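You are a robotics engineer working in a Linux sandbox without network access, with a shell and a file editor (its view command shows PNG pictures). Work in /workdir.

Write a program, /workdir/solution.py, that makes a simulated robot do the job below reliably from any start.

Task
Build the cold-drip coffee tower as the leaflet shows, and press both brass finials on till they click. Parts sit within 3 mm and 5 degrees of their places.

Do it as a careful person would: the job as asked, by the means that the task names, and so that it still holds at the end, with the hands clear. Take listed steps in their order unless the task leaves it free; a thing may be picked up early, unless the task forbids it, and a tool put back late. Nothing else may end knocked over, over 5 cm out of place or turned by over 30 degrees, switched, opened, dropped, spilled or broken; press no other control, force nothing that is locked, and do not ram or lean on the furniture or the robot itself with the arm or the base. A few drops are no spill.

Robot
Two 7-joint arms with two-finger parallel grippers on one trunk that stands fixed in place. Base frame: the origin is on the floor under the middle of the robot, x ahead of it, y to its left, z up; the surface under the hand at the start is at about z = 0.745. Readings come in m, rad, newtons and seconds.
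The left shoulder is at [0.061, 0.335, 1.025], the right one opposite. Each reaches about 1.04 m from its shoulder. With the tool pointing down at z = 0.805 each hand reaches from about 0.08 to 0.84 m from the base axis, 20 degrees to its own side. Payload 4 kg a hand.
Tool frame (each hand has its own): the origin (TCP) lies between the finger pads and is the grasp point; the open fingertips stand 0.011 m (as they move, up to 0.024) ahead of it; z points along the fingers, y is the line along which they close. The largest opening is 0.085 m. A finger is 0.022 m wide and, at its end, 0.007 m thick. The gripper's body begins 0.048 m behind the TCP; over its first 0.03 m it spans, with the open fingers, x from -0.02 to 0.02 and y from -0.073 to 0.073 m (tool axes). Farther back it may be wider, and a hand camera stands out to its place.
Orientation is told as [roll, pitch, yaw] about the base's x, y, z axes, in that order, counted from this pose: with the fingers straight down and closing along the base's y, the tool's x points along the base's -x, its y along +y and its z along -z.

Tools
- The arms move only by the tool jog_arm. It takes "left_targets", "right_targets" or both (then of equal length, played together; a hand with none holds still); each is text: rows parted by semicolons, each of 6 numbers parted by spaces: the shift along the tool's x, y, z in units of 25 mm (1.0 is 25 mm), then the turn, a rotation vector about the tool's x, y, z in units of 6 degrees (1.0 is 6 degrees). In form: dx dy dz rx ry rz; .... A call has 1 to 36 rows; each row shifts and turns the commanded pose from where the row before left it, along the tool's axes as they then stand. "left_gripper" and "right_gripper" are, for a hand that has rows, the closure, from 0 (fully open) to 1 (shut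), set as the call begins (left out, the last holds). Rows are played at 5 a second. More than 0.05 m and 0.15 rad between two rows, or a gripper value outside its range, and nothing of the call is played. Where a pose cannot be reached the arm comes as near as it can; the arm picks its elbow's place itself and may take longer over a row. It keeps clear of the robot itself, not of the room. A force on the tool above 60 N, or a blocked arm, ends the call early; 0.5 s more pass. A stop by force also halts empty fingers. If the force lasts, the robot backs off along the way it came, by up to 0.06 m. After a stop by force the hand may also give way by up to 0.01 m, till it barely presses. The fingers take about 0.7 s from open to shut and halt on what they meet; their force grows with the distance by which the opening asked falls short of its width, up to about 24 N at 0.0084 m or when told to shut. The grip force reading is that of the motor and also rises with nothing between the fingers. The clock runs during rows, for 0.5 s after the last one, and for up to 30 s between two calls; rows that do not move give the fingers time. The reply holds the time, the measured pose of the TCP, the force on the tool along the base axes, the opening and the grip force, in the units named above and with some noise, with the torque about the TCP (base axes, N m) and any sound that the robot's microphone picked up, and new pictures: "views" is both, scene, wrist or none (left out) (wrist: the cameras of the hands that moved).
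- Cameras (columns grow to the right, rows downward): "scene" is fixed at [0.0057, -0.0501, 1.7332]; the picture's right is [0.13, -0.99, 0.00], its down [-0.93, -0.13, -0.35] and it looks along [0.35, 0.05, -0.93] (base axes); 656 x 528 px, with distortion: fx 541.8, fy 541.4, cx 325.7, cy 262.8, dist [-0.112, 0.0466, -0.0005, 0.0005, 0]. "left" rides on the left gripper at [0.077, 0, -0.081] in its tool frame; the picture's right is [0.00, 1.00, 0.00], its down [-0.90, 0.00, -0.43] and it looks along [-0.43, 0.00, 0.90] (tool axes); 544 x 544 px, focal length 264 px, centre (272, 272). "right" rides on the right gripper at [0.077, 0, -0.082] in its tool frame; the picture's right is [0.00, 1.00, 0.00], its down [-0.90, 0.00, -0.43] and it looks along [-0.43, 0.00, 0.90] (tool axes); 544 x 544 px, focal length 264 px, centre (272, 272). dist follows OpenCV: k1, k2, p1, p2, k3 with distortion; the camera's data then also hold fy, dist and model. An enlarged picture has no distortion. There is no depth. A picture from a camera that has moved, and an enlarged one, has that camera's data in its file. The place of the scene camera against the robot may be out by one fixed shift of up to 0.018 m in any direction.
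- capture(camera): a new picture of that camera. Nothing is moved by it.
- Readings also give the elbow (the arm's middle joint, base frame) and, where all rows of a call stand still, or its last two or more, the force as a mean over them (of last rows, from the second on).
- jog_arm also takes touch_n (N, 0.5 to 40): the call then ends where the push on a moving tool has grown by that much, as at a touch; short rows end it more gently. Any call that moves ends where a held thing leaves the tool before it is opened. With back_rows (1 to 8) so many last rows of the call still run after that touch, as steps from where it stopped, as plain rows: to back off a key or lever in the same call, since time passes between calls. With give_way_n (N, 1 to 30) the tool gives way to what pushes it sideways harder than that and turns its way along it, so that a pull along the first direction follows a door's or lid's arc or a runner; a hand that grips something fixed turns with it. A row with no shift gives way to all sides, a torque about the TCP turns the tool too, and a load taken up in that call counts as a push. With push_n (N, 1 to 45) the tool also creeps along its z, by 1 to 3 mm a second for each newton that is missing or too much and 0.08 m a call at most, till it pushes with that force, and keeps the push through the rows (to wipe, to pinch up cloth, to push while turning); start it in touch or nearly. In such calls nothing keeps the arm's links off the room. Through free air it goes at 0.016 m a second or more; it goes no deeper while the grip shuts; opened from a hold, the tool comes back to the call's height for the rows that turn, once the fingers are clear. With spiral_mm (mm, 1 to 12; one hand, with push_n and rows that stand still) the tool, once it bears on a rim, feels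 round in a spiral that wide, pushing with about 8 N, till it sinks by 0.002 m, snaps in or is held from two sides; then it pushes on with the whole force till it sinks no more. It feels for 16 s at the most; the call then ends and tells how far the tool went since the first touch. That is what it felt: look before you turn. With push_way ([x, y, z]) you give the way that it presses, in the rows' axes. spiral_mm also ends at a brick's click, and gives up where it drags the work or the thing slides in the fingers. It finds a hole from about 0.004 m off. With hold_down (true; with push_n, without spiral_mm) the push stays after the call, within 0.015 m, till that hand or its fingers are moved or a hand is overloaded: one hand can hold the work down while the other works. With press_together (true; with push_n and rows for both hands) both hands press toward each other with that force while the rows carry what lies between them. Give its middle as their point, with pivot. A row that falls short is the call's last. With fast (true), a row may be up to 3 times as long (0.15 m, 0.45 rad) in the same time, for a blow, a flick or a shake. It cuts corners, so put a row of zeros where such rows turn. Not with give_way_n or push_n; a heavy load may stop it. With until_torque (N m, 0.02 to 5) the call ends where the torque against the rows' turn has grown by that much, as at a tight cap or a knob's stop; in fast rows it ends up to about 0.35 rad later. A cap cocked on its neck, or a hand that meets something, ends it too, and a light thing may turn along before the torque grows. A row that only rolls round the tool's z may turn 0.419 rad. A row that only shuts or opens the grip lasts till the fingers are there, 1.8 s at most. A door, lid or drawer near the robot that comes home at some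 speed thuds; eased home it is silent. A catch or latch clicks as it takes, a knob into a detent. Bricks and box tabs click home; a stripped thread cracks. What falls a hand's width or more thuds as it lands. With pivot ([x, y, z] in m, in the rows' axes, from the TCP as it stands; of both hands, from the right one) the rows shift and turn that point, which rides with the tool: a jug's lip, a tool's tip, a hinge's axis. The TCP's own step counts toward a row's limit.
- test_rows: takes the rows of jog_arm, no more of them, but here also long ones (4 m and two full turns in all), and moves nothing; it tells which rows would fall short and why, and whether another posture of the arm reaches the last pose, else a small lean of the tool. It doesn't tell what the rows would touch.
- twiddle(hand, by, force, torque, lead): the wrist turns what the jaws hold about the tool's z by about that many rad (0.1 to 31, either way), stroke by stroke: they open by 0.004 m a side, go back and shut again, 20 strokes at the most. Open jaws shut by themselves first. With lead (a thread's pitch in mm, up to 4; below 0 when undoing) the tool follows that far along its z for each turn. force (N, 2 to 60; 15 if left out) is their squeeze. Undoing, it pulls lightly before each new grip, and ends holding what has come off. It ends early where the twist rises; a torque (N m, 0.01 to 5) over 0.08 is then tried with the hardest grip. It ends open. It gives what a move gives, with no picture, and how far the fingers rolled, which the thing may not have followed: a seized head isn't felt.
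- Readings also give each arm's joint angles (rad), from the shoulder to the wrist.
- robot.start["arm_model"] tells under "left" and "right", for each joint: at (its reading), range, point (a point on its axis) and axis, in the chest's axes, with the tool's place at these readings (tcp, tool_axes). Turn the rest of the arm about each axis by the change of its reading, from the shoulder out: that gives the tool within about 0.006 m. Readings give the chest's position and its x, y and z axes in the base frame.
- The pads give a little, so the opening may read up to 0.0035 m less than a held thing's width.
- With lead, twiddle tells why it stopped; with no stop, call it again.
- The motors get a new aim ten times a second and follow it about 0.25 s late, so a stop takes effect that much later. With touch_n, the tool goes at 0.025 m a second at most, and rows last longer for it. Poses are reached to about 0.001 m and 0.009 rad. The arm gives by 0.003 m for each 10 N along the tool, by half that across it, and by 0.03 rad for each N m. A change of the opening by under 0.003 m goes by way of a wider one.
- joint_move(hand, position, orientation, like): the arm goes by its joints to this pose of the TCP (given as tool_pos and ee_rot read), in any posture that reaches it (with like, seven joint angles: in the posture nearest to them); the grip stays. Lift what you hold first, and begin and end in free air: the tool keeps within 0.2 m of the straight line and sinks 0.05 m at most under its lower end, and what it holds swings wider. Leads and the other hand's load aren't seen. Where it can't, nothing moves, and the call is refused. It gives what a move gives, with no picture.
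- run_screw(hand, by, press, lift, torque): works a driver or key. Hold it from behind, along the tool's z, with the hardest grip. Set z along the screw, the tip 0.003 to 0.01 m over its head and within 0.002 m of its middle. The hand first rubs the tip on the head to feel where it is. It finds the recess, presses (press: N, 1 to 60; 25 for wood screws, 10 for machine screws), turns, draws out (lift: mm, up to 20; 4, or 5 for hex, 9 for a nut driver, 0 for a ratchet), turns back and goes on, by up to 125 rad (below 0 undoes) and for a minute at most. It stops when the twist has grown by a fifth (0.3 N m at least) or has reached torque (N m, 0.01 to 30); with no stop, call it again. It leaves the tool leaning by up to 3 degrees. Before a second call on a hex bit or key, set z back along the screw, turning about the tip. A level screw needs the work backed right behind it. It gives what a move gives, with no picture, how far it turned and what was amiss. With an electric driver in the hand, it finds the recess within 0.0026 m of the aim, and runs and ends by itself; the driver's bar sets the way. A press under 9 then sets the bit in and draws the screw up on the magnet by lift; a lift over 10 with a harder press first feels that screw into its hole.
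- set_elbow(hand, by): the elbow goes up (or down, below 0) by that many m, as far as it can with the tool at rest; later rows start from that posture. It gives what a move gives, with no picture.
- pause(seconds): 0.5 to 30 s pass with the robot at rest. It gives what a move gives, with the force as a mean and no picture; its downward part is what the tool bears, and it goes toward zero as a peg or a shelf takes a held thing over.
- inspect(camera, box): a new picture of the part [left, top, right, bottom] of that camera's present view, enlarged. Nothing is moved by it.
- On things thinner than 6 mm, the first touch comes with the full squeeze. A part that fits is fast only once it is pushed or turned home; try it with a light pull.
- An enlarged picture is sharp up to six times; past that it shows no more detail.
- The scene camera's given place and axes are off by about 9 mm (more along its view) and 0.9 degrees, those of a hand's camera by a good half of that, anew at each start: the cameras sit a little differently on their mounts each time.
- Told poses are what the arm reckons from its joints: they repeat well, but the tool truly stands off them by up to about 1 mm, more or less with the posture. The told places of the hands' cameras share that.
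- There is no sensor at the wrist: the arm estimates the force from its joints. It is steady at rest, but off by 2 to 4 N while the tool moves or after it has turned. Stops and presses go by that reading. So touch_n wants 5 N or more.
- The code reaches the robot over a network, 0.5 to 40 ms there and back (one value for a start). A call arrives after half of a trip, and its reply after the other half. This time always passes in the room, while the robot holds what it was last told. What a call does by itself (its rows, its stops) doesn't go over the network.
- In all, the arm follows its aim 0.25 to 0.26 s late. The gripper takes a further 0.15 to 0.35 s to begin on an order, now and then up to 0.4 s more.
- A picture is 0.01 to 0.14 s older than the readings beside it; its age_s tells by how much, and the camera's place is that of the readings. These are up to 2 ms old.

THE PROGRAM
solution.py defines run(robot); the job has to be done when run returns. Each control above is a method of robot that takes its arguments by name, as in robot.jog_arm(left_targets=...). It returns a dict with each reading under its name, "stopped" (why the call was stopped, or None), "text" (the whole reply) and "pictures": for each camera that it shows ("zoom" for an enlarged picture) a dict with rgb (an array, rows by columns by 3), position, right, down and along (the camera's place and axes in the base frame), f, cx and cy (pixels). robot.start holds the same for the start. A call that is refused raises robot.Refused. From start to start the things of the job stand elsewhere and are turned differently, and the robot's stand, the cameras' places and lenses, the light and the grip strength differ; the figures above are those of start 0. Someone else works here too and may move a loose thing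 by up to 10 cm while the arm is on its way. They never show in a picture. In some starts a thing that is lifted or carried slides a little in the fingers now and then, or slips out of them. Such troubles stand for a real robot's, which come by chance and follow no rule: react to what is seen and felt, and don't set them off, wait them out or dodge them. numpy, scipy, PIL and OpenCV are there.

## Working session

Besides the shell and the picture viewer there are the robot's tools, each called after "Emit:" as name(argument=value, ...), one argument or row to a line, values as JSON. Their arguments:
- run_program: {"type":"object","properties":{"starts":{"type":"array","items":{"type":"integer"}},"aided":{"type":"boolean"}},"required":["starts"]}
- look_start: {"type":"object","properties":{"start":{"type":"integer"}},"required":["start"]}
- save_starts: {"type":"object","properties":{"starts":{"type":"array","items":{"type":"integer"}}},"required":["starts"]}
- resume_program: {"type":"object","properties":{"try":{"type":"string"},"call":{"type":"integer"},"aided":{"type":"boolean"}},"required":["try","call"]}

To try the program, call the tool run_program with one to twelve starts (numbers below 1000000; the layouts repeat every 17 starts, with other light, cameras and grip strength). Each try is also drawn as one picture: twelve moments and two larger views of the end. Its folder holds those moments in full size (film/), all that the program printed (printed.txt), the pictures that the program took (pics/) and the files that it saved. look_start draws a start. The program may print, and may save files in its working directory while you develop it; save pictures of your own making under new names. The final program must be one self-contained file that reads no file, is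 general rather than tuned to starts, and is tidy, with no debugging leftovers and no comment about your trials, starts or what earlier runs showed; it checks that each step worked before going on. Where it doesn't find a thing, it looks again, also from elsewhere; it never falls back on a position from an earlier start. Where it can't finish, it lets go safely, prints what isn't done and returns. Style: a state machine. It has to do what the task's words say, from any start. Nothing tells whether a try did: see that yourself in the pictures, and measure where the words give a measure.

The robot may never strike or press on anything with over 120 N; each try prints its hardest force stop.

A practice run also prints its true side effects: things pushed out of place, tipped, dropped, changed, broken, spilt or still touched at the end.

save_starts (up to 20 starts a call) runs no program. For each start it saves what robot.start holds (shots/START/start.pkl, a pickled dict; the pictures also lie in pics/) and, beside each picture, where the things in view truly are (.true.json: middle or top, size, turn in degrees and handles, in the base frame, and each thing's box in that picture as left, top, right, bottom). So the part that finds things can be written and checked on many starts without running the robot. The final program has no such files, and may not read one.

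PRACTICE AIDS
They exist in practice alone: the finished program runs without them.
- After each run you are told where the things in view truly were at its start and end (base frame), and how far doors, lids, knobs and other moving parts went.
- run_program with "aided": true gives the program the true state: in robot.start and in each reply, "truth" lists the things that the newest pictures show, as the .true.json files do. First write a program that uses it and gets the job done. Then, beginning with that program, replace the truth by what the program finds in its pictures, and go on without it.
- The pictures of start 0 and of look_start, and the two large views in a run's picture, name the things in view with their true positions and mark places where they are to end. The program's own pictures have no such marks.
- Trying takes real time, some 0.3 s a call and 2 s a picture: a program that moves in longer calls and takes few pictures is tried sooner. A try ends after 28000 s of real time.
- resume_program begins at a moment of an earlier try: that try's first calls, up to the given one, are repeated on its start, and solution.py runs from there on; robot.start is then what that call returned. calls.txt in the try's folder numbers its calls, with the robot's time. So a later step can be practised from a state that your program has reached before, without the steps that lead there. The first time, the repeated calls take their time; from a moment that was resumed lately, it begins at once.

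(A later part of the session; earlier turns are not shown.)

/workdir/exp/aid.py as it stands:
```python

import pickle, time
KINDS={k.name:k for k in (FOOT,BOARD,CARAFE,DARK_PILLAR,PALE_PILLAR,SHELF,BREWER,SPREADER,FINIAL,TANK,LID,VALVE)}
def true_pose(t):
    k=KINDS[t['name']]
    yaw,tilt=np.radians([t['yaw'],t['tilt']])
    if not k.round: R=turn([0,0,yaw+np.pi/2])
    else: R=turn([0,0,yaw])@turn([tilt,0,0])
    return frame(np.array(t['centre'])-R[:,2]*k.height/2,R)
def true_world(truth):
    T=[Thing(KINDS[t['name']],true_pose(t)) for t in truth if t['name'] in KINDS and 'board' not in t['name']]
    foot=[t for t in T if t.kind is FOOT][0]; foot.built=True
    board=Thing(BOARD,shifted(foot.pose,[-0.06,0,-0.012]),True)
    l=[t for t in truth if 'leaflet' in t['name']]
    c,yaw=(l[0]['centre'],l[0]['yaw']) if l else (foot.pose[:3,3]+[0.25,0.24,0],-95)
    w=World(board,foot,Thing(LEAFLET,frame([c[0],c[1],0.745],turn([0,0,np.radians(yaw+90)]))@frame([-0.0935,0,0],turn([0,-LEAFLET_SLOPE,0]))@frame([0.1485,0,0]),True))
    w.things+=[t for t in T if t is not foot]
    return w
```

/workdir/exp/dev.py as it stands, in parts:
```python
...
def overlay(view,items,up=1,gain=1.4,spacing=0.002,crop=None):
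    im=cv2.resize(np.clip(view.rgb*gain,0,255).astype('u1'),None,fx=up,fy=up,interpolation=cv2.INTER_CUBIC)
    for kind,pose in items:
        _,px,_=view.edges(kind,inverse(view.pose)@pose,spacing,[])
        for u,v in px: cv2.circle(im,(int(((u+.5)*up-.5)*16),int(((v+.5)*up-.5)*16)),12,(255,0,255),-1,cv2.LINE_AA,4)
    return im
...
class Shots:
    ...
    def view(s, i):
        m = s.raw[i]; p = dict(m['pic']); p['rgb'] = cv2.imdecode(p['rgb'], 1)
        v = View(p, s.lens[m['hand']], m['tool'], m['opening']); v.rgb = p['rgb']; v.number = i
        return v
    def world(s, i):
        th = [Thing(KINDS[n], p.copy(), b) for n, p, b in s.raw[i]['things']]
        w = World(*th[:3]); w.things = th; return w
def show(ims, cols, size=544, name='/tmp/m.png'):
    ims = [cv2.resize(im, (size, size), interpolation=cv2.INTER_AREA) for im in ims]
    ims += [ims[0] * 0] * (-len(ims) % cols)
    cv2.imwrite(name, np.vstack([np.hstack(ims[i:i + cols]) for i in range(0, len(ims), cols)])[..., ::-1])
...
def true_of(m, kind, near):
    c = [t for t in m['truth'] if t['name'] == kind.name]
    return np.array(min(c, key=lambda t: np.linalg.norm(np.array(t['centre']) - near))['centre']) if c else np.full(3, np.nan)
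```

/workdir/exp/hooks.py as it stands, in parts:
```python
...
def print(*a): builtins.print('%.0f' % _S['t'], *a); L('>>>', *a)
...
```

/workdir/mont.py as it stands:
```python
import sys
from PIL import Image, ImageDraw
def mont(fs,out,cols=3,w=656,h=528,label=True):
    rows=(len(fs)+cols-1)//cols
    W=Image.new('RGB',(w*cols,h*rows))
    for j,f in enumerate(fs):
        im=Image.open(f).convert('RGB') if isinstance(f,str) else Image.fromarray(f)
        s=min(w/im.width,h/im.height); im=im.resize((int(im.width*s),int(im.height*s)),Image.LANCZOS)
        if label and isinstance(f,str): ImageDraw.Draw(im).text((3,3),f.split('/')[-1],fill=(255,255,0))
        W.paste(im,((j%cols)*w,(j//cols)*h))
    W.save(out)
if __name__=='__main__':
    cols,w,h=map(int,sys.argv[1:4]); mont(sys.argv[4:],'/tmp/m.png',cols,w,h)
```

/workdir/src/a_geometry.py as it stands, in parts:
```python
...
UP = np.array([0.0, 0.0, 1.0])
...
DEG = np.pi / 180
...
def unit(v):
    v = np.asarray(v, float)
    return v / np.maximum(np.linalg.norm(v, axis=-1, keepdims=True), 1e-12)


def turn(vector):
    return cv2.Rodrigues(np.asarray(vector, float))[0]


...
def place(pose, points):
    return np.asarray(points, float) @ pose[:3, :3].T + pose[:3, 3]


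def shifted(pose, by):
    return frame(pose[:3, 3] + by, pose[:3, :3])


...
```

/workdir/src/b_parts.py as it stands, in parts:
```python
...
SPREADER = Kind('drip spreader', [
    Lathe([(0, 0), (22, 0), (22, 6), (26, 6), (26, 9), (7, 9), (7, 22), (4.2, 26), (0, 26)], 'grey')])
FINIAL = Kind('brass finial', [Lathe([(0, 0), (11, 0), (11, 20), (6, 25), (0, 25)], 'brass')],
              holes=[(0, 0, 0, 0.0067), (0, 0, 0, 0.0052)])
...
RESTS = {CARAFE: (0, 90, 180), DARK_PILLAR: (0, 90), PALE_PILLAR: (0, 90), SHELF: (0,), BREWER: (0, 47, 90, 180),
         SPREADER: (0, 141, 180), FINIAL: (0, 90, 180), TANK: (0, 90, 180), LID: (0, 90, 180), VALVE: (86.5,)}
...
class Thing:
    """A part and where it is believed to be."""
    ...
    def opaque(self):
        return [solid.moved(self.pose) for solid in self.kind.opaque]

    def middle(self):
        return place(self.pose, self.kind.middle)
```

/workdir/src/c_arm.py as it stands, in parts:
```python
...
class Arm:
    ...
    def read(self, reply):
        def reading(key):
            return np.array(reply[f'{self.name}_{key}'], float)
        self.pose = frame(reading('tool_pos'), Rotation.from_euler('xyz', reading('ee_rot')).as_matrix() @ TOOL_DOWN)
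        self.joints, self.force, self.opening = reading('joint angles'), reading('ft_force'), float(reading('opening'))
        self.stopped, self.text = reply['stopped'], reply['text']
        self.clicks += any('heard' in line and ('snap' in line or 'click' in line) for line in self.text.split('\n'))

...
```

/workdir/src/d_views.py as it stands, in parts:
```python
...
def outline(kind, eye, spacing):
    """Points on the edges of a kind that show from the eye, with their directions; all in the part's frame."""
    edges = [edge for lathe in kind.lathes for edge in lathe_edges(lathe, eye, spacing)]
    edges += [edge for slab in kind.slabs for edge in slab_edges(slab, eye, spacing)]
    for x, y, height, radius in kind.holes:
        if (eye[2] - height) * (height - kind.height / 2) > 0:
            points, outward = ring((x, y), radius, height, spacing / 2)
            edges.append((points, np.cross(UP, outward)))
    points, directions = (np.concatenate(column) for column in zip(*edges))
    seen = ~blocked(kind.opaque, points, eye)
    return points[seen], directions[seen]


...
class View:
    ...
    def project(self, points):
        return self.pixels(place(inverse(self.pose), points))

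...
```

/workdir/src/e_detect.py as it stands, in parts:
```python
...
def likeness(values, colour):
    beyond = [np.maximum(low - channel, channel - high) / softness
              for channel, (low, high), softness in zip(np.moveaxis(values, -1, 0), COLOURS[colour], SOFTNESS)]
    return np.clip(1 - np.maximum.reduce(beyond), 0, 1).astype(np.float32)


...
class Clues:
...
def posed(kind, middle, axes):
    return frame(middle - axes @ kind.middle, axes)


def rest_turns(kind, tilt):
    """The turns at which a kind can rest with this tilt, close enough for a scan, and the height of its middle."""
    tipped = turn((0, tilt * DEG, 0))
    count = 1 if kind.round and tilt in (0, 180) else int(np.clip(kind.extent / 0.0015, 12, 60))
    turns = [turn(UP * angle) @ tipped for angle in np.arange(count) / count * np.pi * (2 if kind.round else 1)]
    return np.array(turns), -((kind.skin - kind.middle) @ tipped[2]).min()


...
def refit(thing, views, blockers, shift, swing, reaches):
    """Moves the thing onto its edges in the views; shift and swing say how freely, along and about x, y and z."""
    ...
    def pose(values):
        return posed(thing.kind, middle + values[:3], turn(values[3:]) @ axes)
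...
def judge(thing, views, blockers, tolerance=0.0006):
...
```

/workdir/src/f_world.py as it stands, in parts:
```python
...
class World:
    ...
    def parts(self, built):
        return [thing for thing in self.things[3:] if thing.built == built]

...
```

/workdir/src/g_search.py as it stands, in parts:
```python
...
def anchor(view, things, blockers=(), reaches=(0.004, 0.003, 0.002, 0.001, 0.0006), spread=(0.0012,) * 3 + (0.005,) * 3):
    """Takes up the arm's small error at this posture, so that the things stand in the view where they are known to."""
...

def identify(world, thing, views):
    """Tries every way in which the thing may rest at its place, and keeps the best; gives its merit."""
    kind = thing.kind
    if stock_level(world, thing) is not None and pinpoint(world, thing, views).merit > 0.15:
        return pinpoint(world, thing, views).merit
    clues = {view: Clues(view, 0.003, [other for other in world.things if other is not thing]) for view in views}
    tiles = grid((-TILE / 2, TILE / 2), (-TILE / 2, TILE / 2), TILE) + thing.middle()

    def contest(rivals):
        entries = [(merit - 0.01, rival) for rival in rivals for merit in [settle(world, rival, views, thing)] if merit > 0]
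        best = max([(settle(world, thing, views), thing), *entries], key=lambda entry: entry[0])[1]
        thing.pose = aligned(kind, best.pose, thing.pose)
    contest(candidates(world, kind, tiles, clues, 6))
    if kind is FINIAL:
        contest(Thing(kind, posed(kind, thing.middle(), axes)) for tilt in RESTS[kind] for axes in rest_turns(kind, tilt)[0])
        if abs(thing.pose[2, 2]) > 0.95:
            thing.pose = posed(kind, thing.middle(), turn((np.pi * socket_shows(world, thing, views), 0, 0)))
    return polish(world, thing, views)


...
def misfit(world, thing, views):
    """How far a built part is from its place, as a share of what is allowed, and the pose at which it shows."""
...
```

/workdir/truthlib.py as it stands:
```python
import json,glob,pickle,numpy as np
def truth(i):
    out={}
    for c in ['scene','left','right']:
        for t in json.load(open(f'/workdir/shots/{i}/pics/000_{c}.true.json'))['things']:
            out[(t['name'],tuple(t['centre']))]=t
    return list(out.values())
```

```bash
cd /workdir && cat exp/idents.py; cat exp/sim.py; cat exp/gauges.py
```

```text
exec(open('/workdir/exp/dev.py').read())
only=sys.argv[1]
for run in sys.argv[2:]:
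  S=Shots(run)
  for i,m in enumerate(S.raw):
    if m['target'] is None or only not in m['things'][m['target']][0]: continue
    if m['state']=='overlook' and S.raw[i-1]['state']=='overlook' and S.raw[i+1]['state']!='overlook':
        W=S.world(i); t=W.things[m['target']]; v=S.view(i); w=S.view(i-1); anchor(w,[W.foot,W.board]+W.parts(True)); v.drift=w.drift
        t0=time.time(); a=identify(W,t,[v]); pinpoint(W,t,[v])
        tr=min([x for x in m['truth'] if x['name']==t.kind.name],key=lambda x:np.linalg.norm(x['centre']-t.middle()),default={'tilt':-1,'centre':[0,0,0]})
        ex=''
        if t.kind is FINIAL:
            inner, outer = (np.vstack([ring(t.middle()[:2], radius, t.middle()[2] + 0.012, 0.001)[0] for radius in radii]) for radii in ((0.002, 0.0045), (0.0082, 0.009)))
            ex=np.array([v.image[(*np.rint(v.project(points)).astype(int).T[::-1], 0)].std() for points in (inner, outer)])
        print(run[-2:],i,t.kind.name[-6:],'%.2f'%a,t.pose[:3,2],tr['tilt'],((t.middle()-tr['centre'])*1000).round(1),ex,'%.1fs'%(time.time()-t0))
exec(open('/workdir/exp/dev.py').read())
from truthlib import truth
class Fake:
    class Refused(Exception): pass
    def __init__(s,i):
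        s.start=pickle.load(open(f'/workdir/shots/{i}/start.pkl','rb')); st=s.start; s.t=0; s.calls=0
        s.ch={h:Chain(st['arm_model'][h],frame(st['chest position'],np.array(st['chest axes']).T)) for h in('left','right')}
        s.q={h:np.array(st[h+'_joint angles']) for h in s.ch}; s.aim={h:frame(st[h+'_tool_pos'],Rotation.from_euler('xyz',st[h+'_ee_rot']).as_matrix()@TOOL_DOWN) for h in s.ch}
        s.open={h:0.085 for h in s.ch}; s.width=0
    def reply(s):
        r=dict(stopped=None,text='',time_s=s.t); s.calls+=1
        for h in s.ch:
            T=s.ch[h].forward(s.q[h][None])[0][0]
            r.update({h+'_tool_pos':T[:3,3],h+'_ee_rot':Rotation.from_matrix(T[:3,:3]@TOOL_DOWN).as_euler('xyz'),h+'_joint angles':s.q[h],h+'_ft_force':[0,0,0],h+'_opening':s.open[h]})
        return r
    def poses(s,h,text):
        T=s.aim[h]; out=[]
        for row in text.split(';'):
            v=np.array(row.split(),float); T=T@frame(v[:3]*0.025,turn(v[3:]*6*DEG)); out.append(T)
        return out
    def jog_arm(s,**k):
        for h in s.ch:
            if h+'_targets' in k:
                P=s.poses(h,k[h+'_targets']); q,res=s.ch[h].follow(s.q[h][None],np.array(P)[:,None]); s.q[h]=q[-1,0]; s.aim[h]=P[-1]; s.t+=0.2*len(P)+0.5
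                if res.min()<-0.5: print('   SHORT',h)
            if h+'_gripper' in k: s.open[h]=0.085*(1-k[h+'_gripper']) or s.width
        return s.reply()
    def test_rows(s,**k): return dict(text='')
    def joint_move(s,hand,position,orientation,like):
        s.q[hand]=np.array(like); s.aim[hand]=s.ch[hand].forward(s.q[hand][None])[0][0]; s.t+=4; return s.reply()
def desc(t): return '%d/%d'%(np.degrees(np.arctan2(t[1,2]+1e-3*t[1,0],t[0,2]+1e-3*t[0,0])),np.degrees(np.arccos(np.clip(-t[2,2],-1,1))))
Hand.shoot=lambda s,p=None:None
anchor=lambda *a,**k:1
refit=lambda *a,**k:None
stays=lambda *a:True
misfit=lambda w,t,v:(0,t.pose)
Hand.gauge=lambda s,b,be,l:aligned(s.load.kind,b.pose,s.arm.pose@s.hold)@inverse(s.hold)
EV=[]
_esc=Pilot.escape
def _e(s): EV.append('escape %s in %s from %s %s'%(s.arm.name,JOB.now,s.arm.aim[:3,3].round(2),desc(s.arm.aim))); _esc(s); EV.append('   onward %s q %s'%(terms(s),s.arm.joints.round(1)))
def terms(s):
    chain=s.arm.chain; joints=s.arm.joints; solids=s.obstacles(); spheres=s.spheres()
    postures = joints + np.linspace(0, 1, 16)[:, None] * (HOME_JOINTS - joints)
    tools = chain.forward(postures)[0]
    stray = np.linalg.norm(tools[:, :3, 3] - between(tools[0], tools[-1], np.linspace(0, 1, 16))[:, :3, 3], axis=1)
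    return np.round([clearance(solids, carried(tools, spheres), spheres[:, 3], 0.12).min(),clearance(solids, chain.links(postures), chain.LINK_RADII, 0.12).min() + 0.04,0.25 - stray.max(), tools[:, 2, 3].min() - tools[[0, -1], 2, 3].min() + 0.12],2)
Pilot.escape=_e
_face=Hand.face
def _f(s,*a):
    r=_face(s,*a)
    if not r: EV.append('no viewpoint %s %s'%(s.arm.name,JOB.now))
    return r
Hand.face=_f
class V: drift=np.eye(4)
Hand.shoot=lambda s,p=None:V()
class SimJob(Job):
    verbose=False
    def orient(s):
        s.world=s.given
        for h in s.hands: h.world=s.world
        s.table_views(0)
        for h in s.hands: s.tour(h,[(s.world.foot.middle(),*w) for w in FOOT_VIEWS],0.15)
        return s.plan
    def survey(s,v=()): return s.plan
    def confirm(s,v): return True
    def press(s,c): return s.release
    def plan(s):
        t0=time.time(); r=Job.plan(s); t=s.transfer
        if s.step and r!=s.finish:
            s.robot.width=WAISTS[t.thing.kind].width/1000
            line='%s %s %s %.1f %s>%s %s t%.0f'%(t.thing.kind.name.split()[-1],t.hand.arm.name[0],t.grasp.attitude,t.cost,desc(t.take),desc(t.leave),'' if s.bearers else 'DETOUR tilt %.0f'%np.degrees(angle_between(t.goal.pose[:3,2],UP)),time.time()-t0)
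            if s.verbose: print('  ',line)
            elif t.cost>7 or not s.bearers or s.attempts[s.step]>1: EV.append(line)
        return r
    def run(s):
        state=s.wake
        while state:
            s.now=getattr(state,'func',state).__name__
            try: state=state()
            except Setback as e: EV.append('SETBACK %s'%e); return
def simulate(i,verbose=False,change=None):
    global JOB
    rb=Fake(i); JOB=SimJob(rb); JOB.given=true_world(truth(i)); JOB.verbose=verbose
    for t in JOB.given.things[:3]: t.built=False
    if change: change(JOB.given)
    EV.clear(); t0=time.time(); JOB.run()
    print('layout',i,'robot %.0f s'%rb.t,'calls',rb.calls,'cpu %.0f'%(time.time()-t0),'parts',len(JOB.given.things)-3)
    for e in EV: print('    ',e)
if __name__=='__main__':
    for i in map(int,sys.argv[1:]): simulate(i,len(sys.argv)==2)
def staged(i,upto):
    """a job at layout i with the first steps built, arms at home"""
    global JOB
    rb=Fake(i); JOB=j=SimJob(rb); j.world=true_world(truth(i)); j.now='x'
    for t in j.world.things[:3]: t.built=False
    for h in j.hands: h.world=j.world; h.arm.unwind()
    for st in STEPS[:upto]:
        t=[t for t in j.world.parts(False) if t.kind is st.kind][0]; t.pose=j.berth(st).pose; t.built=True; j.done[st]=t
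    return j
def restaged(run, i, layout):
    """a sim job in the world of a saved shot"""
    global JOB
    S=Shots(run); rb=Fake(layout); JOB=j=SimJob(rb); j.world=S.world(i); j.now='x'
    for h in j.hands: h.world=j.world; h.arm.unwind()
    for st in STEPS:
        t=[t for t in j.world.parts(True) if t.kind is st.kind and np.linalg.norm(t.pose[:3,3]-j.berth(st).pose[:3,3])<0.003]
        if t: j.done[st]=t[0]
    return j,S
exec(open('/workdir/exp/dev.py').read())
for run in sys.argv[1:]:
  S=Shots(run); hold=None
  for i,m in enumerate(S.raw):
    if m['state']!='seat': hold=None; continue
    first=hold is None
    r,h,v,b=replay_gauge(S,i,0.002 if first else 0.0005,hold)
    k=h.load.kind; s,ang=offset(k,h.load.pose,m['tool']@(m['hold'] if hold is None else hold)); hold=h.hold
    tr=true_of(m,k,h.load.middle()); 
    nxt=next(x for x in S.raw[i:] if x['state']!='seat'); end=true_of(nxt,k,place(m['goal'][0],k.middle))
    move=place(r@inverse(m['tool']),h.load.middle())-h.load.middle()
    if first: print('\n',i,k.name[-8:],'slid',(s*1000).round(1),'%.1f'%np.degrees(ang),'landing',end=' ')
    print(((tr+move-end)*1000).round(1),end='')
```

```bash
cd /workdir && cat > /tmp/a.py <<'P'
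exec(open('/workdir/exp/dev.py').read())
ims=[]
for run in ['014_start17','015_start21','016_start33','016_start47','016_start48','017_start64','017_start50','017_start26','017_start24']:
  S=Shots(run); n=0
  for i,m in enumerate(S.raw):
    if m['target'] is None or 'finial' not in m['things'][m['target']][0]: continue
    if (m['state']=='overlook' and S.raw[i-1]['state']=='overlook' and S.raw[i+1]['state']!='overlook') :
        n+=1
        if n>4: continue
        v=S.view(i); W=S.world(i); t=W.things[m['target']]
        c=v.project(t.middle()); r=int(0.024*v.f/np.linalg.norm(v.pose[:3,3]-t.middle()))
        mask=likeness(v.image-v.lens.tint,'brass')
        im=np.clip(v.rgb*1.4,0,255).astype('u1').copy()
        cs,_=cv2.findContours((mask>0.5).astype('u1'),cv2.RETR_LIST,cv2.CHAIN_APPROX_NONE)
        cv2.drawContours(im,cs,-1,(255,0,255),1)
        x,y=c.astype(int); im=im[max(0,y-r):y+r,max(0,x-r):x+r].copy()
        cv2.putText(im,'%s %d'%(run[-2:],i),(3,18),0,0.6,(0,255,0),2)
        ims.append(im)
print(len(ims)); show(ims,7,220)
P
python3 /tmp/a.py
```

```text
23
```

View /tmp/m.png

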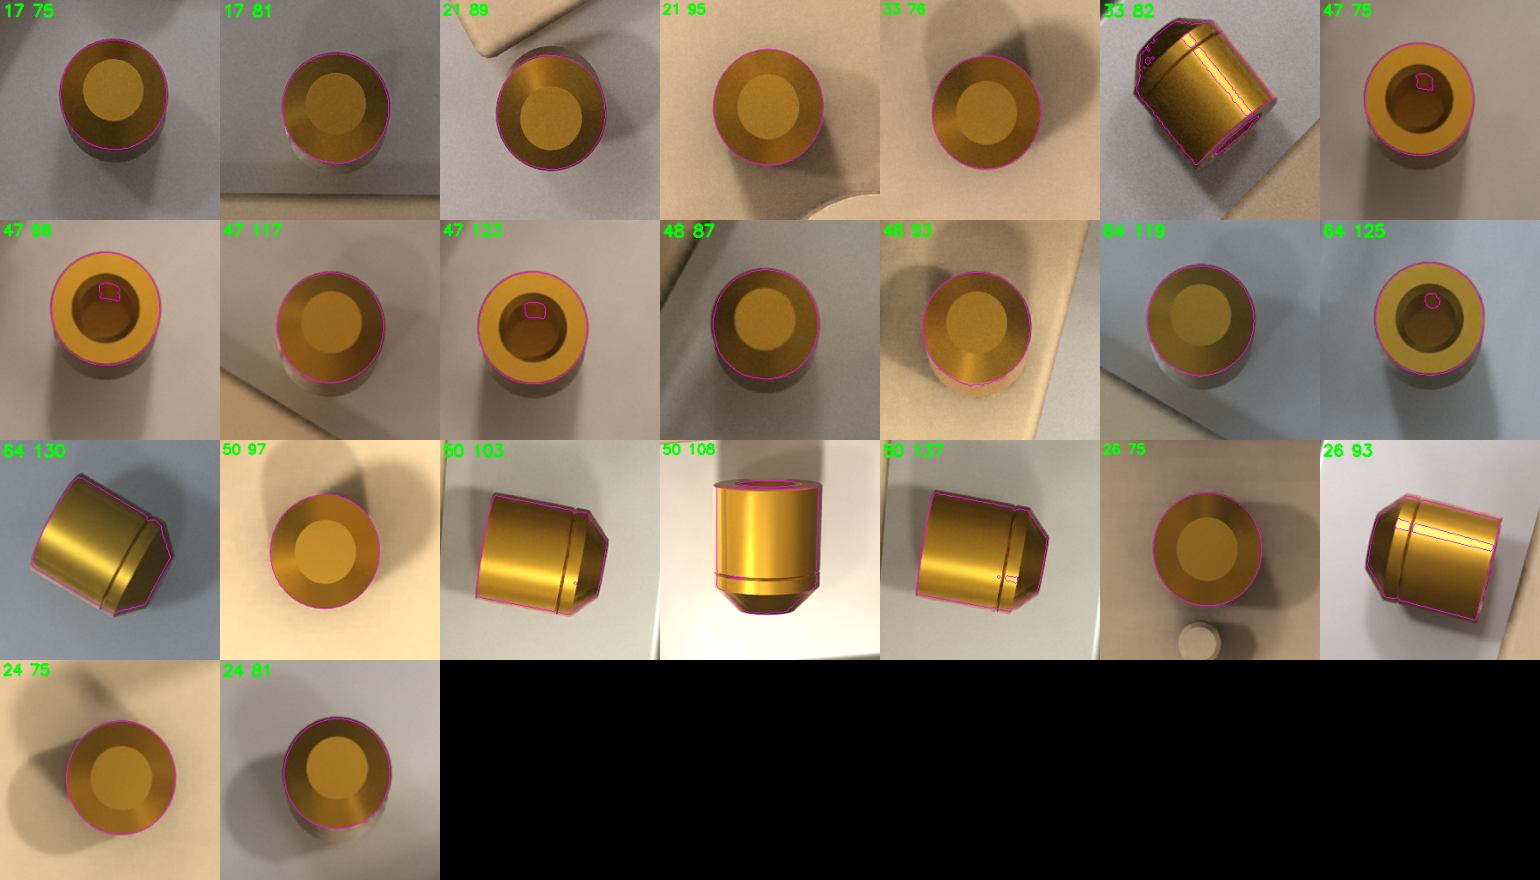

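```bash
cd /workdir && python3 - <<'P'
import re
s=open('src/g_search.py').read()
s=s.replace('''def identify(world, thing, views):''','''def trace_finial(world, finial, view):
    """Turns a finial so that its outline covers the patch of brass colour at its place, if one of its rests does."""
    middle, brass = finial.middle(), (likeness(view.image - view.lens.tint, 'brass') > 0.5).astype(np.uint8)
    contours = cv2.findContours(cv2.morphologyEx(brass, cv2.MORPH_CLOSE, np.ones((7, 7))), cv2.RETR_EXTERNAL, cv2.CHAIN_APPROX_SIMPLE)[0]
    patches = [cv2.convexHull(contour.astype(np.float32)) for contour in contours if cv2.contourArea(contour) > 50]
    patch = max(patches, key=lambda hull: cv2.pointPolygonTest(hull, view.project(middle).tolist(), True), default=None)
    rates = (view.project(middle + 1e-3 * np.eye(3)[:2]) - view.project(middle)).T / 1e-3

    def centroid(hull):
        moments = cv2.moments(hull)
        return np.array([moments['m10'], moments['m01']]) / moments['m00']
    best = 0.8
    for tilt, heading in [(0, 0), *((90, heading) for heading in range(0, 360, 5))] if patches else ():
        pose = posed(FINIAL, middle, turn(UP * heading * DEG) @ turn((0, tilt * DEG, 0)))
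        hull = cv2.convexHull(view.project(place(pose, FINIAL.skin)).astype(np.float32))
        shift = centroid(patch) - centroid(hull)
        shared = cv2.intersectConvexConvex(patch, hull + shift.astype(np.float32))[0]
        match = shared / (cv2.contourArea(patch) + cv2.contourArea(hull) - shared)
        if match > best:
            best, finial.pose = match, shifted(pose, (*np.linalg.solve(rates, shift), 0))
    return best


def identify(world, thing, views):''')
s=s.replace('''        contest(Thing(kind, posed(kind, thing.middle(), axes)) for tilt in RESTS[kind] for axes in rest_turns(kind, tilt)[0])
''','''        thing.match = trace_finial(world, thing, views[0])
''')
open('src/g_search.py','w').write(s)
s=open('src/d_views.py').read()
s=s.replace('''        if (eye[2] - height) * (height - kind.height / 2) > 0:''','''        if unit(eye - (x, y, height))[2] * np.sign(height - kind.height / 2) > 0.2:''')
open('src/d_views.py','w').write(s)
P
sed -i 's/print(run\[-2:\],i,t.kind.name\[-6:\],/print(run[-2:],i,t.kind.name[-6:],round(getattr(t,"match",0),2),/; s/ and S.raw\[i+1\]\[.state.\]!=.overlook.:/ and m["pic"]["f"]>1500:/' exp/idents.py; python3 exp/idents.py finial 014_start17 015_start21 016_start33 016_start47 016_start48 017_start64 017_start50 017_start26 017_start24
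```

```text
17 75 finial 0.92 0.57 [-0. -0.  1.] 0 [2.  2.2 0.7] [0.01 0.11] 1.3s
17 81 finial 0.92 0.50 [-0. -0.  1.] 0 [2.4 1.9 0.7] [0.01 0.14] 1.7s
21 95 finial 0.89 0.56 [-0.  0.  1.] 0 [ 0.9 -0.1  0.4] [0.02 0.09] 1.6s
33 76 finial 0.9 0.56 [-0. -0.  1.] 0 [-0.5 -1.3  0.8] [0.02 0.1 ] 1.5s
33 82 finial 0.94 0.49 [-1.    0.09  0.  ] 89 [-0.3 -1.1  0.1] [0.33 0.41] 1.8s
47 75 finial 0.92 0.52 [-0. -0.  1.] 180 [-0.2  1.4  0.5] [0.07 0.04] 1.0s
47 96 finial 0.92 0.53 [0. 0. 1.] 180 [0.3 1.6 0.5] [0.07 0.04] 1.0s
47 117 finial 0.9 0.55 [-0.  0.  1.] 0 [0.8 0.9 0.5] [0.01 0.15] 1.0s
47 123 finial 0.92 0.53 [-0. -0.  1.] 180 [0.4 1.3 0.5] [0.07 0.04] 1.1s
47 144 finial 0.92 0.53 [ 0. -0.  1.] -1 [ 565.9 -141.8  757.5] [0.07 0.04] 1.3s
47 165 finial 0.92 0.53 [-0.  0.  1.] -1 [ 564.4 -140.2  757.5] [0.07 0.04] 1.4s
47 186 finial 0.92 0.53 [ 0. -0.  1.] 180 [0.6 1.3 0.5] [0.08 0.04] 1.5s
47 207 finial 0.93 0.52 [-0.  0.  1.] 180 [0.1 1.2 0.5] [0.07 0.04] 1.5s
48 87 finial 0.91 0.54 [-0. -0.  1.] 0 [ 1.1 -0.2  0.3] [0.01 0.16] 1.4s
48 93 finial 0.93 0.51 [ 0. -0.  1.] 0 [-0.6 -0.6  0.3] [0.02 0.17] 1.4s
64 117 finial 0.93 0.52 [-0.  0.  1.] 180 [-0.   0.2  0.7] [0.07 0.03] 1.4s
64 119 finial 0.9 0.55 [-0.  0.  1.] 0 [0.5 0.  0.7] [0.01 0.13] 1.4s
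64 125 finial 0.92 0.51 [-0. -0.  1.] 180 [-0.   0.3  0.7] [0.07 0.03] 1.4s
64 130 finial 0.95 0.56 [-0.51 -0.86 -0.  ] 90 [ 0.9 -1.2  0.2] [0.3  0.37] 1.2s
50 97 finial 0.9 0.60 [-0.  0.  1.] 0 [-0.2 -1.   0.5] [0.01 0.1 ] 1.0s
50 103 finial 0.95 0.58 [-1.   0.1  0. ] 89 [ 0.  -0.4  0. ] [0.29 0.34] 0.9s
50 108 finial 0.94 0.57 [-1.    0.08  0.  ] 89 [-0.5 -1.1 -0.2] [0.29 0.37] 1.3s
50 135 finial 0.95 0.53 [-1.    0.09  0.  ] 89 [-0.4 -1.7  0. ] [0.36 0.4 ] 1.2s
50 137 finial 0.95 0.58 [-1.    0.09 -0.  ] 89 [-0.6 -0.9  0. ] [0.31 0.35] 1.1s
26 75 finial 0.9 0.58 [-0.  0.  1.] 0 [-0.   0.3  0.1] [0.01 0.08] 1.1s
26 81 finial 0.97 0.22 [-1.   -0.05 -0.  ] 90 [ 3.9  1.2 -0.4] [0.25 0.31] 0.9s
26 83 finial 0.94 0.55 [-1.   -0.03  0.  ] 90 [-0.7  1.  -0.4] [0.38 0.41] 1.1s
26 85 finial 0.95 0.25 [-1.  -0.1 -0. ] 90 [ 3.4  0.9 -0.4] [0.25 0.33] 1.4s
26 87 finial 0.93 0.54 [-1.   -0.03  0.  ] 90 [-0.7  1.2 -0.4] [0.37 0.41] 1.4s
26 89 finial 0.98 0.32 [-1.   -0.04 -0.  ] 90 [ 4.1  1.1 -0.4] [0.25 0.31] 1.8s
26 91 finial 0.94 0.54 [-1.   -0.03  0.  ] 90 [-0.7  1.1 -0.4] [0.37 0.41] 1.4s
26 93 finial 0.95 0.12 [-0.97  0.23 -0.  ] 90 [ 5.1  0.3 -0.4] [0.38 0.36] 1.5s
24 81 finial 0.91 0.55 [0. 0. 1.] 0 [ 1.2 -0.6  0.9] [0.01 0.17] 1.2s
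```

```bash
cd /workdir && cat > /tmp/a.py <<'P'
exec(open('/workdir/exp/dev.py').read())
S=Shots('017_start26')
ims=[]
W=S.world(106)
views=[S.view(i) for i in (106,107,108,109)]
for v in views: anchor(v,[W.foot,W.board]+W.parts(True))
sp=[t for t in W.things if t.kind is SPREADER][0]
for v in views:
    print(judge(sp,[v],W.opaque([sp])))
    ims.append(overlay(v,[(sp.kind,sp.pose)],1,1.6,0.003))
print(judge(sp,views,W.opaque([sp])).merit, misfit(W,sp,views)[0])
show(ims,2,700)
P
python3 /tmp/a.py; grep -n "misfit drip spreader" runs/01[4-7]*/log.txt | cut -c1-150
```

```text
Verdict(edges=np.float64(0.31830281374357094), colours=np.float64(0.5186839694775248), length=np.float64(0.015166666666666665), exposure=0.03804347826066281)
Verdict(edges=np.float64(0.0), colours=np.float64(0.5), length=np.float64(0.0), exposure=0.0)
Verdict(edges=np.float64(0.580427933845005), colours=np.float64(0.7018087585614636), length=np.float64(0.11266666666666666), exposure=0.282608695650638)
Verdict(edges=np.float64(0.4947507379008337), colours=np.float64(0.4934137305955013), length=np.float64(0.18416666666666665), exposure=0.4594594594569759)
-0.15044516541123257 inf
runs/014_start17/log.txt:63:  470   misfit drip spreader [55] 0.35 [-0.7 -0.8 -0. ] 0.4 err [2.4 4.2 1.9] tilt 0/0
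runs/014_start17/log.txt:121:  816   misfit drip spreader [89, 90, 91, 92] 0.61 [-0.7 -1.7 -0.4] 0.9 err [2.4 3.2 1.9] tilt 0/0
runs/014_start17/log.txt:161: 1090   misfit drip spreader [121, 122, 123, 124] 0.66 [-0.9 -1.8  0.2] 1.3 err [2.4 3.2 1.9] tilt 0/0
runs/015_start21/log.txt:76:  469   misfit drip spreader [69] 0.36 [ 0.5 -0.9  0. ] 0.1 err [-1.5  1.1  1.3] tilt 0/0
runs/015_start21/log.txt:159:  989   misfit drip spreader [118, 119, 120, 121] 0.48 [ 0.9 -1.1  0. ] 1.8 err [-1.5  1.1  1.3] tilt 0/0
runs/016_start33/log.txt:62:  452   misfit drip spreader [55] 0.34 [-0.1 -0.5  1. ] 0.6 err [0.2 0.3 0.7] tilt 0/0
runs/016_start33/log.txt:108:  772   misfit drip spreader [83, 84, 85, 86] 0.53 [ 0.9 -1.3  1.3] 0.8 err [0.2 0.3 0.7] tilt 0/0
runs/016_start33/log.txt:114:  860   misfit drip spreader [95, 96, 97, 98] 0.53 [ 0.8 -1.3  1.6] 0.7 err [0.2 0.3 0.7] tilt 0/0
runs/016_start33/log.txt:120:  949   misfit drip spreader [107, 108, 109, 110] 0.68 [ 0.9 -1.8  0.8] 0.4 err [0.2 0.3 0.7] tilt 0/0
runs/016_start33/log.txt:126: 1038   misfit drip spreader [119, 120, 121, 122] 0.60 [ 1.  -1.5  1.5] 1.9 err [0.2 0.3 0.7] tilt 0/0
runs/016_start33/log.txt:132: 1125   misfit drip spreader [131, 132, 133, 134] 0.70 [ 0.8 -1.9  1.1] 0.6 err [0.2 0.3 0.7] tilt 0/0
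runs/016_start33/log.txt:138: 1213   misfit drip spreader [143, 144, 145, 146] 0.69 [ 0.9 -1.9  0.7] 0.5 err [0.2 0.3 0.7] tilt 0/0
runs/016_start33/log.txt:144: 1298   misfit drip spreader [155, 156, 157, 158] 0.56 [ 0.9 -1.4  1.2] 0.7 err [0.2 0.3 0.7] tilt 0/0
runs/016_start33/log.txt:150: 1386   misfit drip spreader [167, 168, 169, 170] 0.57 [ 0.9 -1.5  0.9] 0.1 err [0.2 0.3 0.7] tilt 0/0
runs/016_start47/log.txt:63:  459   misfit drip spreader [55] 0.95 [ 0.5 -0.5  2.9] 0.6 err [-0.4  1.2  0.4] tilt 0/0
runs/016_start47/log.txt:316: 1582   misfit drip spreader [212, 213, 214, 215] 0.66 [2.  0.1 0.4] 0.3 err [-0.4  0.2  0.4] tilt 0/0
runs/016_start48/log.txt:74:  549   misfit drip spreader [67] 0.38 [ 0.2 -0.2  1.1] 0.7 err [-1.1  0.9  0.3] tilt 0/0
runs/016_start48/log.txt:156: 1100   misfit drip spreader [116, 117, 118, 119] 0.53 [ 1.3 -1.   0.6] 0.4 err [-1.1 -0.1  0.3] tilt 0/0
runs/017_start24/log.txt:64:  460   misfit drip spreader [55] 0.32 [ 0.5 -0.6  0.9] 0.4 err [0.2 0.2 0.7] tilt 0/0
runs/017_start24/log.txt:145:  943   misfit drip spreader [104, 105, 106, 107] 0.45 [ 1.5 -1.   0.8] 0.7 err [0.2 0.2 0.7] tilt 0/0
runs/017_start26/log.txt:62:  406   misfit drip spreader [55] 0.16 [ 0.6 -0.3  0.1] 0.5 err [-0.3  1.7 -0.1] tilt 0/0
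runs/017_start26/log.txt:125:  870   misfit drip spreader [94, 95, 96, 97] 0.53 [ 2.1 -0.3 -0.2] 1.1 err [-0.3  1.7 -0.1] tilt 0/0
runs/017_start26/log.txt:131:  954   misfit drip spreader [106, 107, 108, 109] inf [ 2.2 -0.3 -0.3] 1.1 err [-0.3  1.7 -0.1] tilt 0/0
runs/017_start50/log.txt:89:  601   misfit drip spreader [77] 0.17 [0.4 0.3 0.5] 0.7 err [-0.6 -0.1  0.5] tilt 0/0
runs/017_start50/log.txt:148:  956   misfit drip spreader [110, 111, 112, 113] 0.37 [ 1.1 -1.   0.4] 0.6 err [-0.6 -0.1  0.5] tilt 0/0
runs/017_start50/log.txt:154: 1045   misfit drip spreader [122, 123, 124, 125] 0.39 [ 1.1 -1.1  0.5] 0.6 err [-0.6 -0.1  0.5] tilt 0/0
runs/017_start50/log.txt:185: 1283   misfit drip spreader [145, 146, 147, 148] 0.36 [ 1.1 -0.9  0.6] 0.6 err [-0.6 -0.1  0.5] tilt 0/0
runs/017_start50/log.txt:220: 1556   misfit drip spreader [175, 176, 177, 178] 0.50 [ 1.5 -1.3  0.3] 0.3 err [-0.6 -0.1  0.5] tilt 0/0
runs/017_start64/log.txt:78:  538   misfit drip spreader [72] 0.61 [0.3 0.7 1.8] 0.7 err [-1.1 -2.   0.6] tilt 0/0
runs/017_start64/log.txt:218: 1363   misfit drip spreader [155, 156, 157, 158] inf [ 2.7  0.7 12.9] 0.4 err [-11.1   0.    0.6] tilt 0/0
```

View /tmp/m.png

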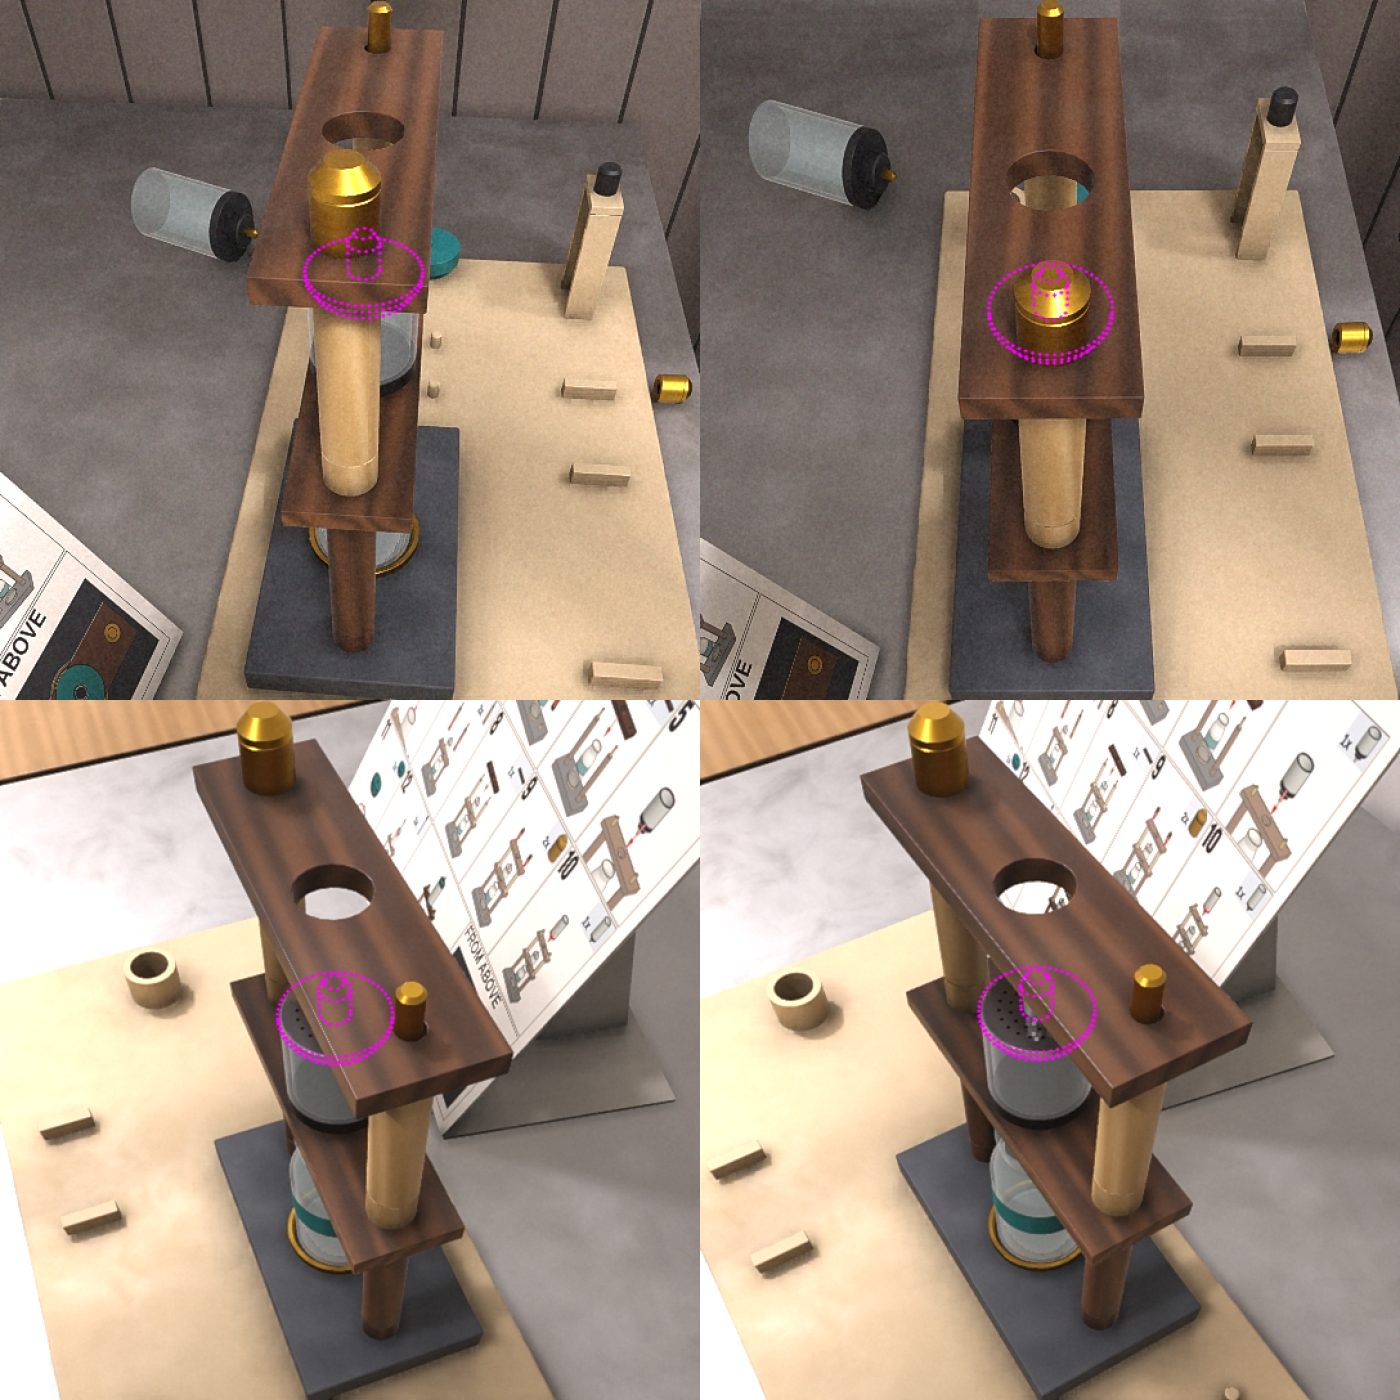

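```bash
cd /workdir && cat > /tmp/a.py <<'P'
exec(open('/workdir/exp/dev.py').read())
S=Shots('017_start26')
ims=[]
for i in (81,93):
    m=S.raw[i]; W=S.world(i); t=W.things[m['target']]; v=S.view(i); w=S.view(i-1); anchor(w,[W.foot,W.board]+W.parts(True)); v.drift=w.drift
    tr=true_of(m,FINIAL,t.middle())
    def P(s): print(s,(t.middle()-tr)*1000,t.pose[:3,2],'%.2f'%judge(t,[v],W.opaque([t]),0.0008).merit); ims.append(overlay(v,[(t.kind,t.pose)],1,1.4,0.001)[120:-120,120:-120])
    P('start'); trace_finial(W,t,v); P('trace'); p=t.pose
    for r in (0.004,0.002): refit(t,[v],W.opaque([t]),0.005,0.12,(r,)); P(r)
    t.pose=p
    for r in (0.001,0.0006): refit(t,[v],W.opaque([t]),0.005,0.12,(r,)); P(r)
show(ims,6,280)
P
python3 /tmp/a.py
```

```text
start [-0.23  0.69 -0.41] [-1.   -0.02 -0.  ] 0.27
trace [-0.78  1.21 -0.41] [-1.  0.  0.] 0.48
0.004 [ 2.27  1.25 -0.78] [-1.   -0.   -0.02] 0.20
0.002 [ 3.15  1.19 -0.57] [-1.   -0.03 -0.04] 0.20
0.001 [-0.82  0.72 -2.01] [-1.   -0.02 -0.02] 0.51
0.0006 [-0.85  0.66 -2.43] [-1.   -0.02 -0.01] 0.51
start [-0.74  1.27 -0.94] [-1.   -0.03  0.  ] 0.53
trace [-0.44  1.63 -0.94] [-1.  0.  0.] 0.53
0.004 [ 2.84  0.76 -1.45] [-1.    0.02 -0.02] 0.07
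0.002 [ 4.08  0.46 -0.87] [-0.99  0.09 -0.12] 0.19
0.001 [-0.49  1.38 -1.91] [-1.   -0.02  0.  ] 0.55
0.0006 [-0.67  1.68 -2.81] [-1.   -0.02  0.01] 0.57
```

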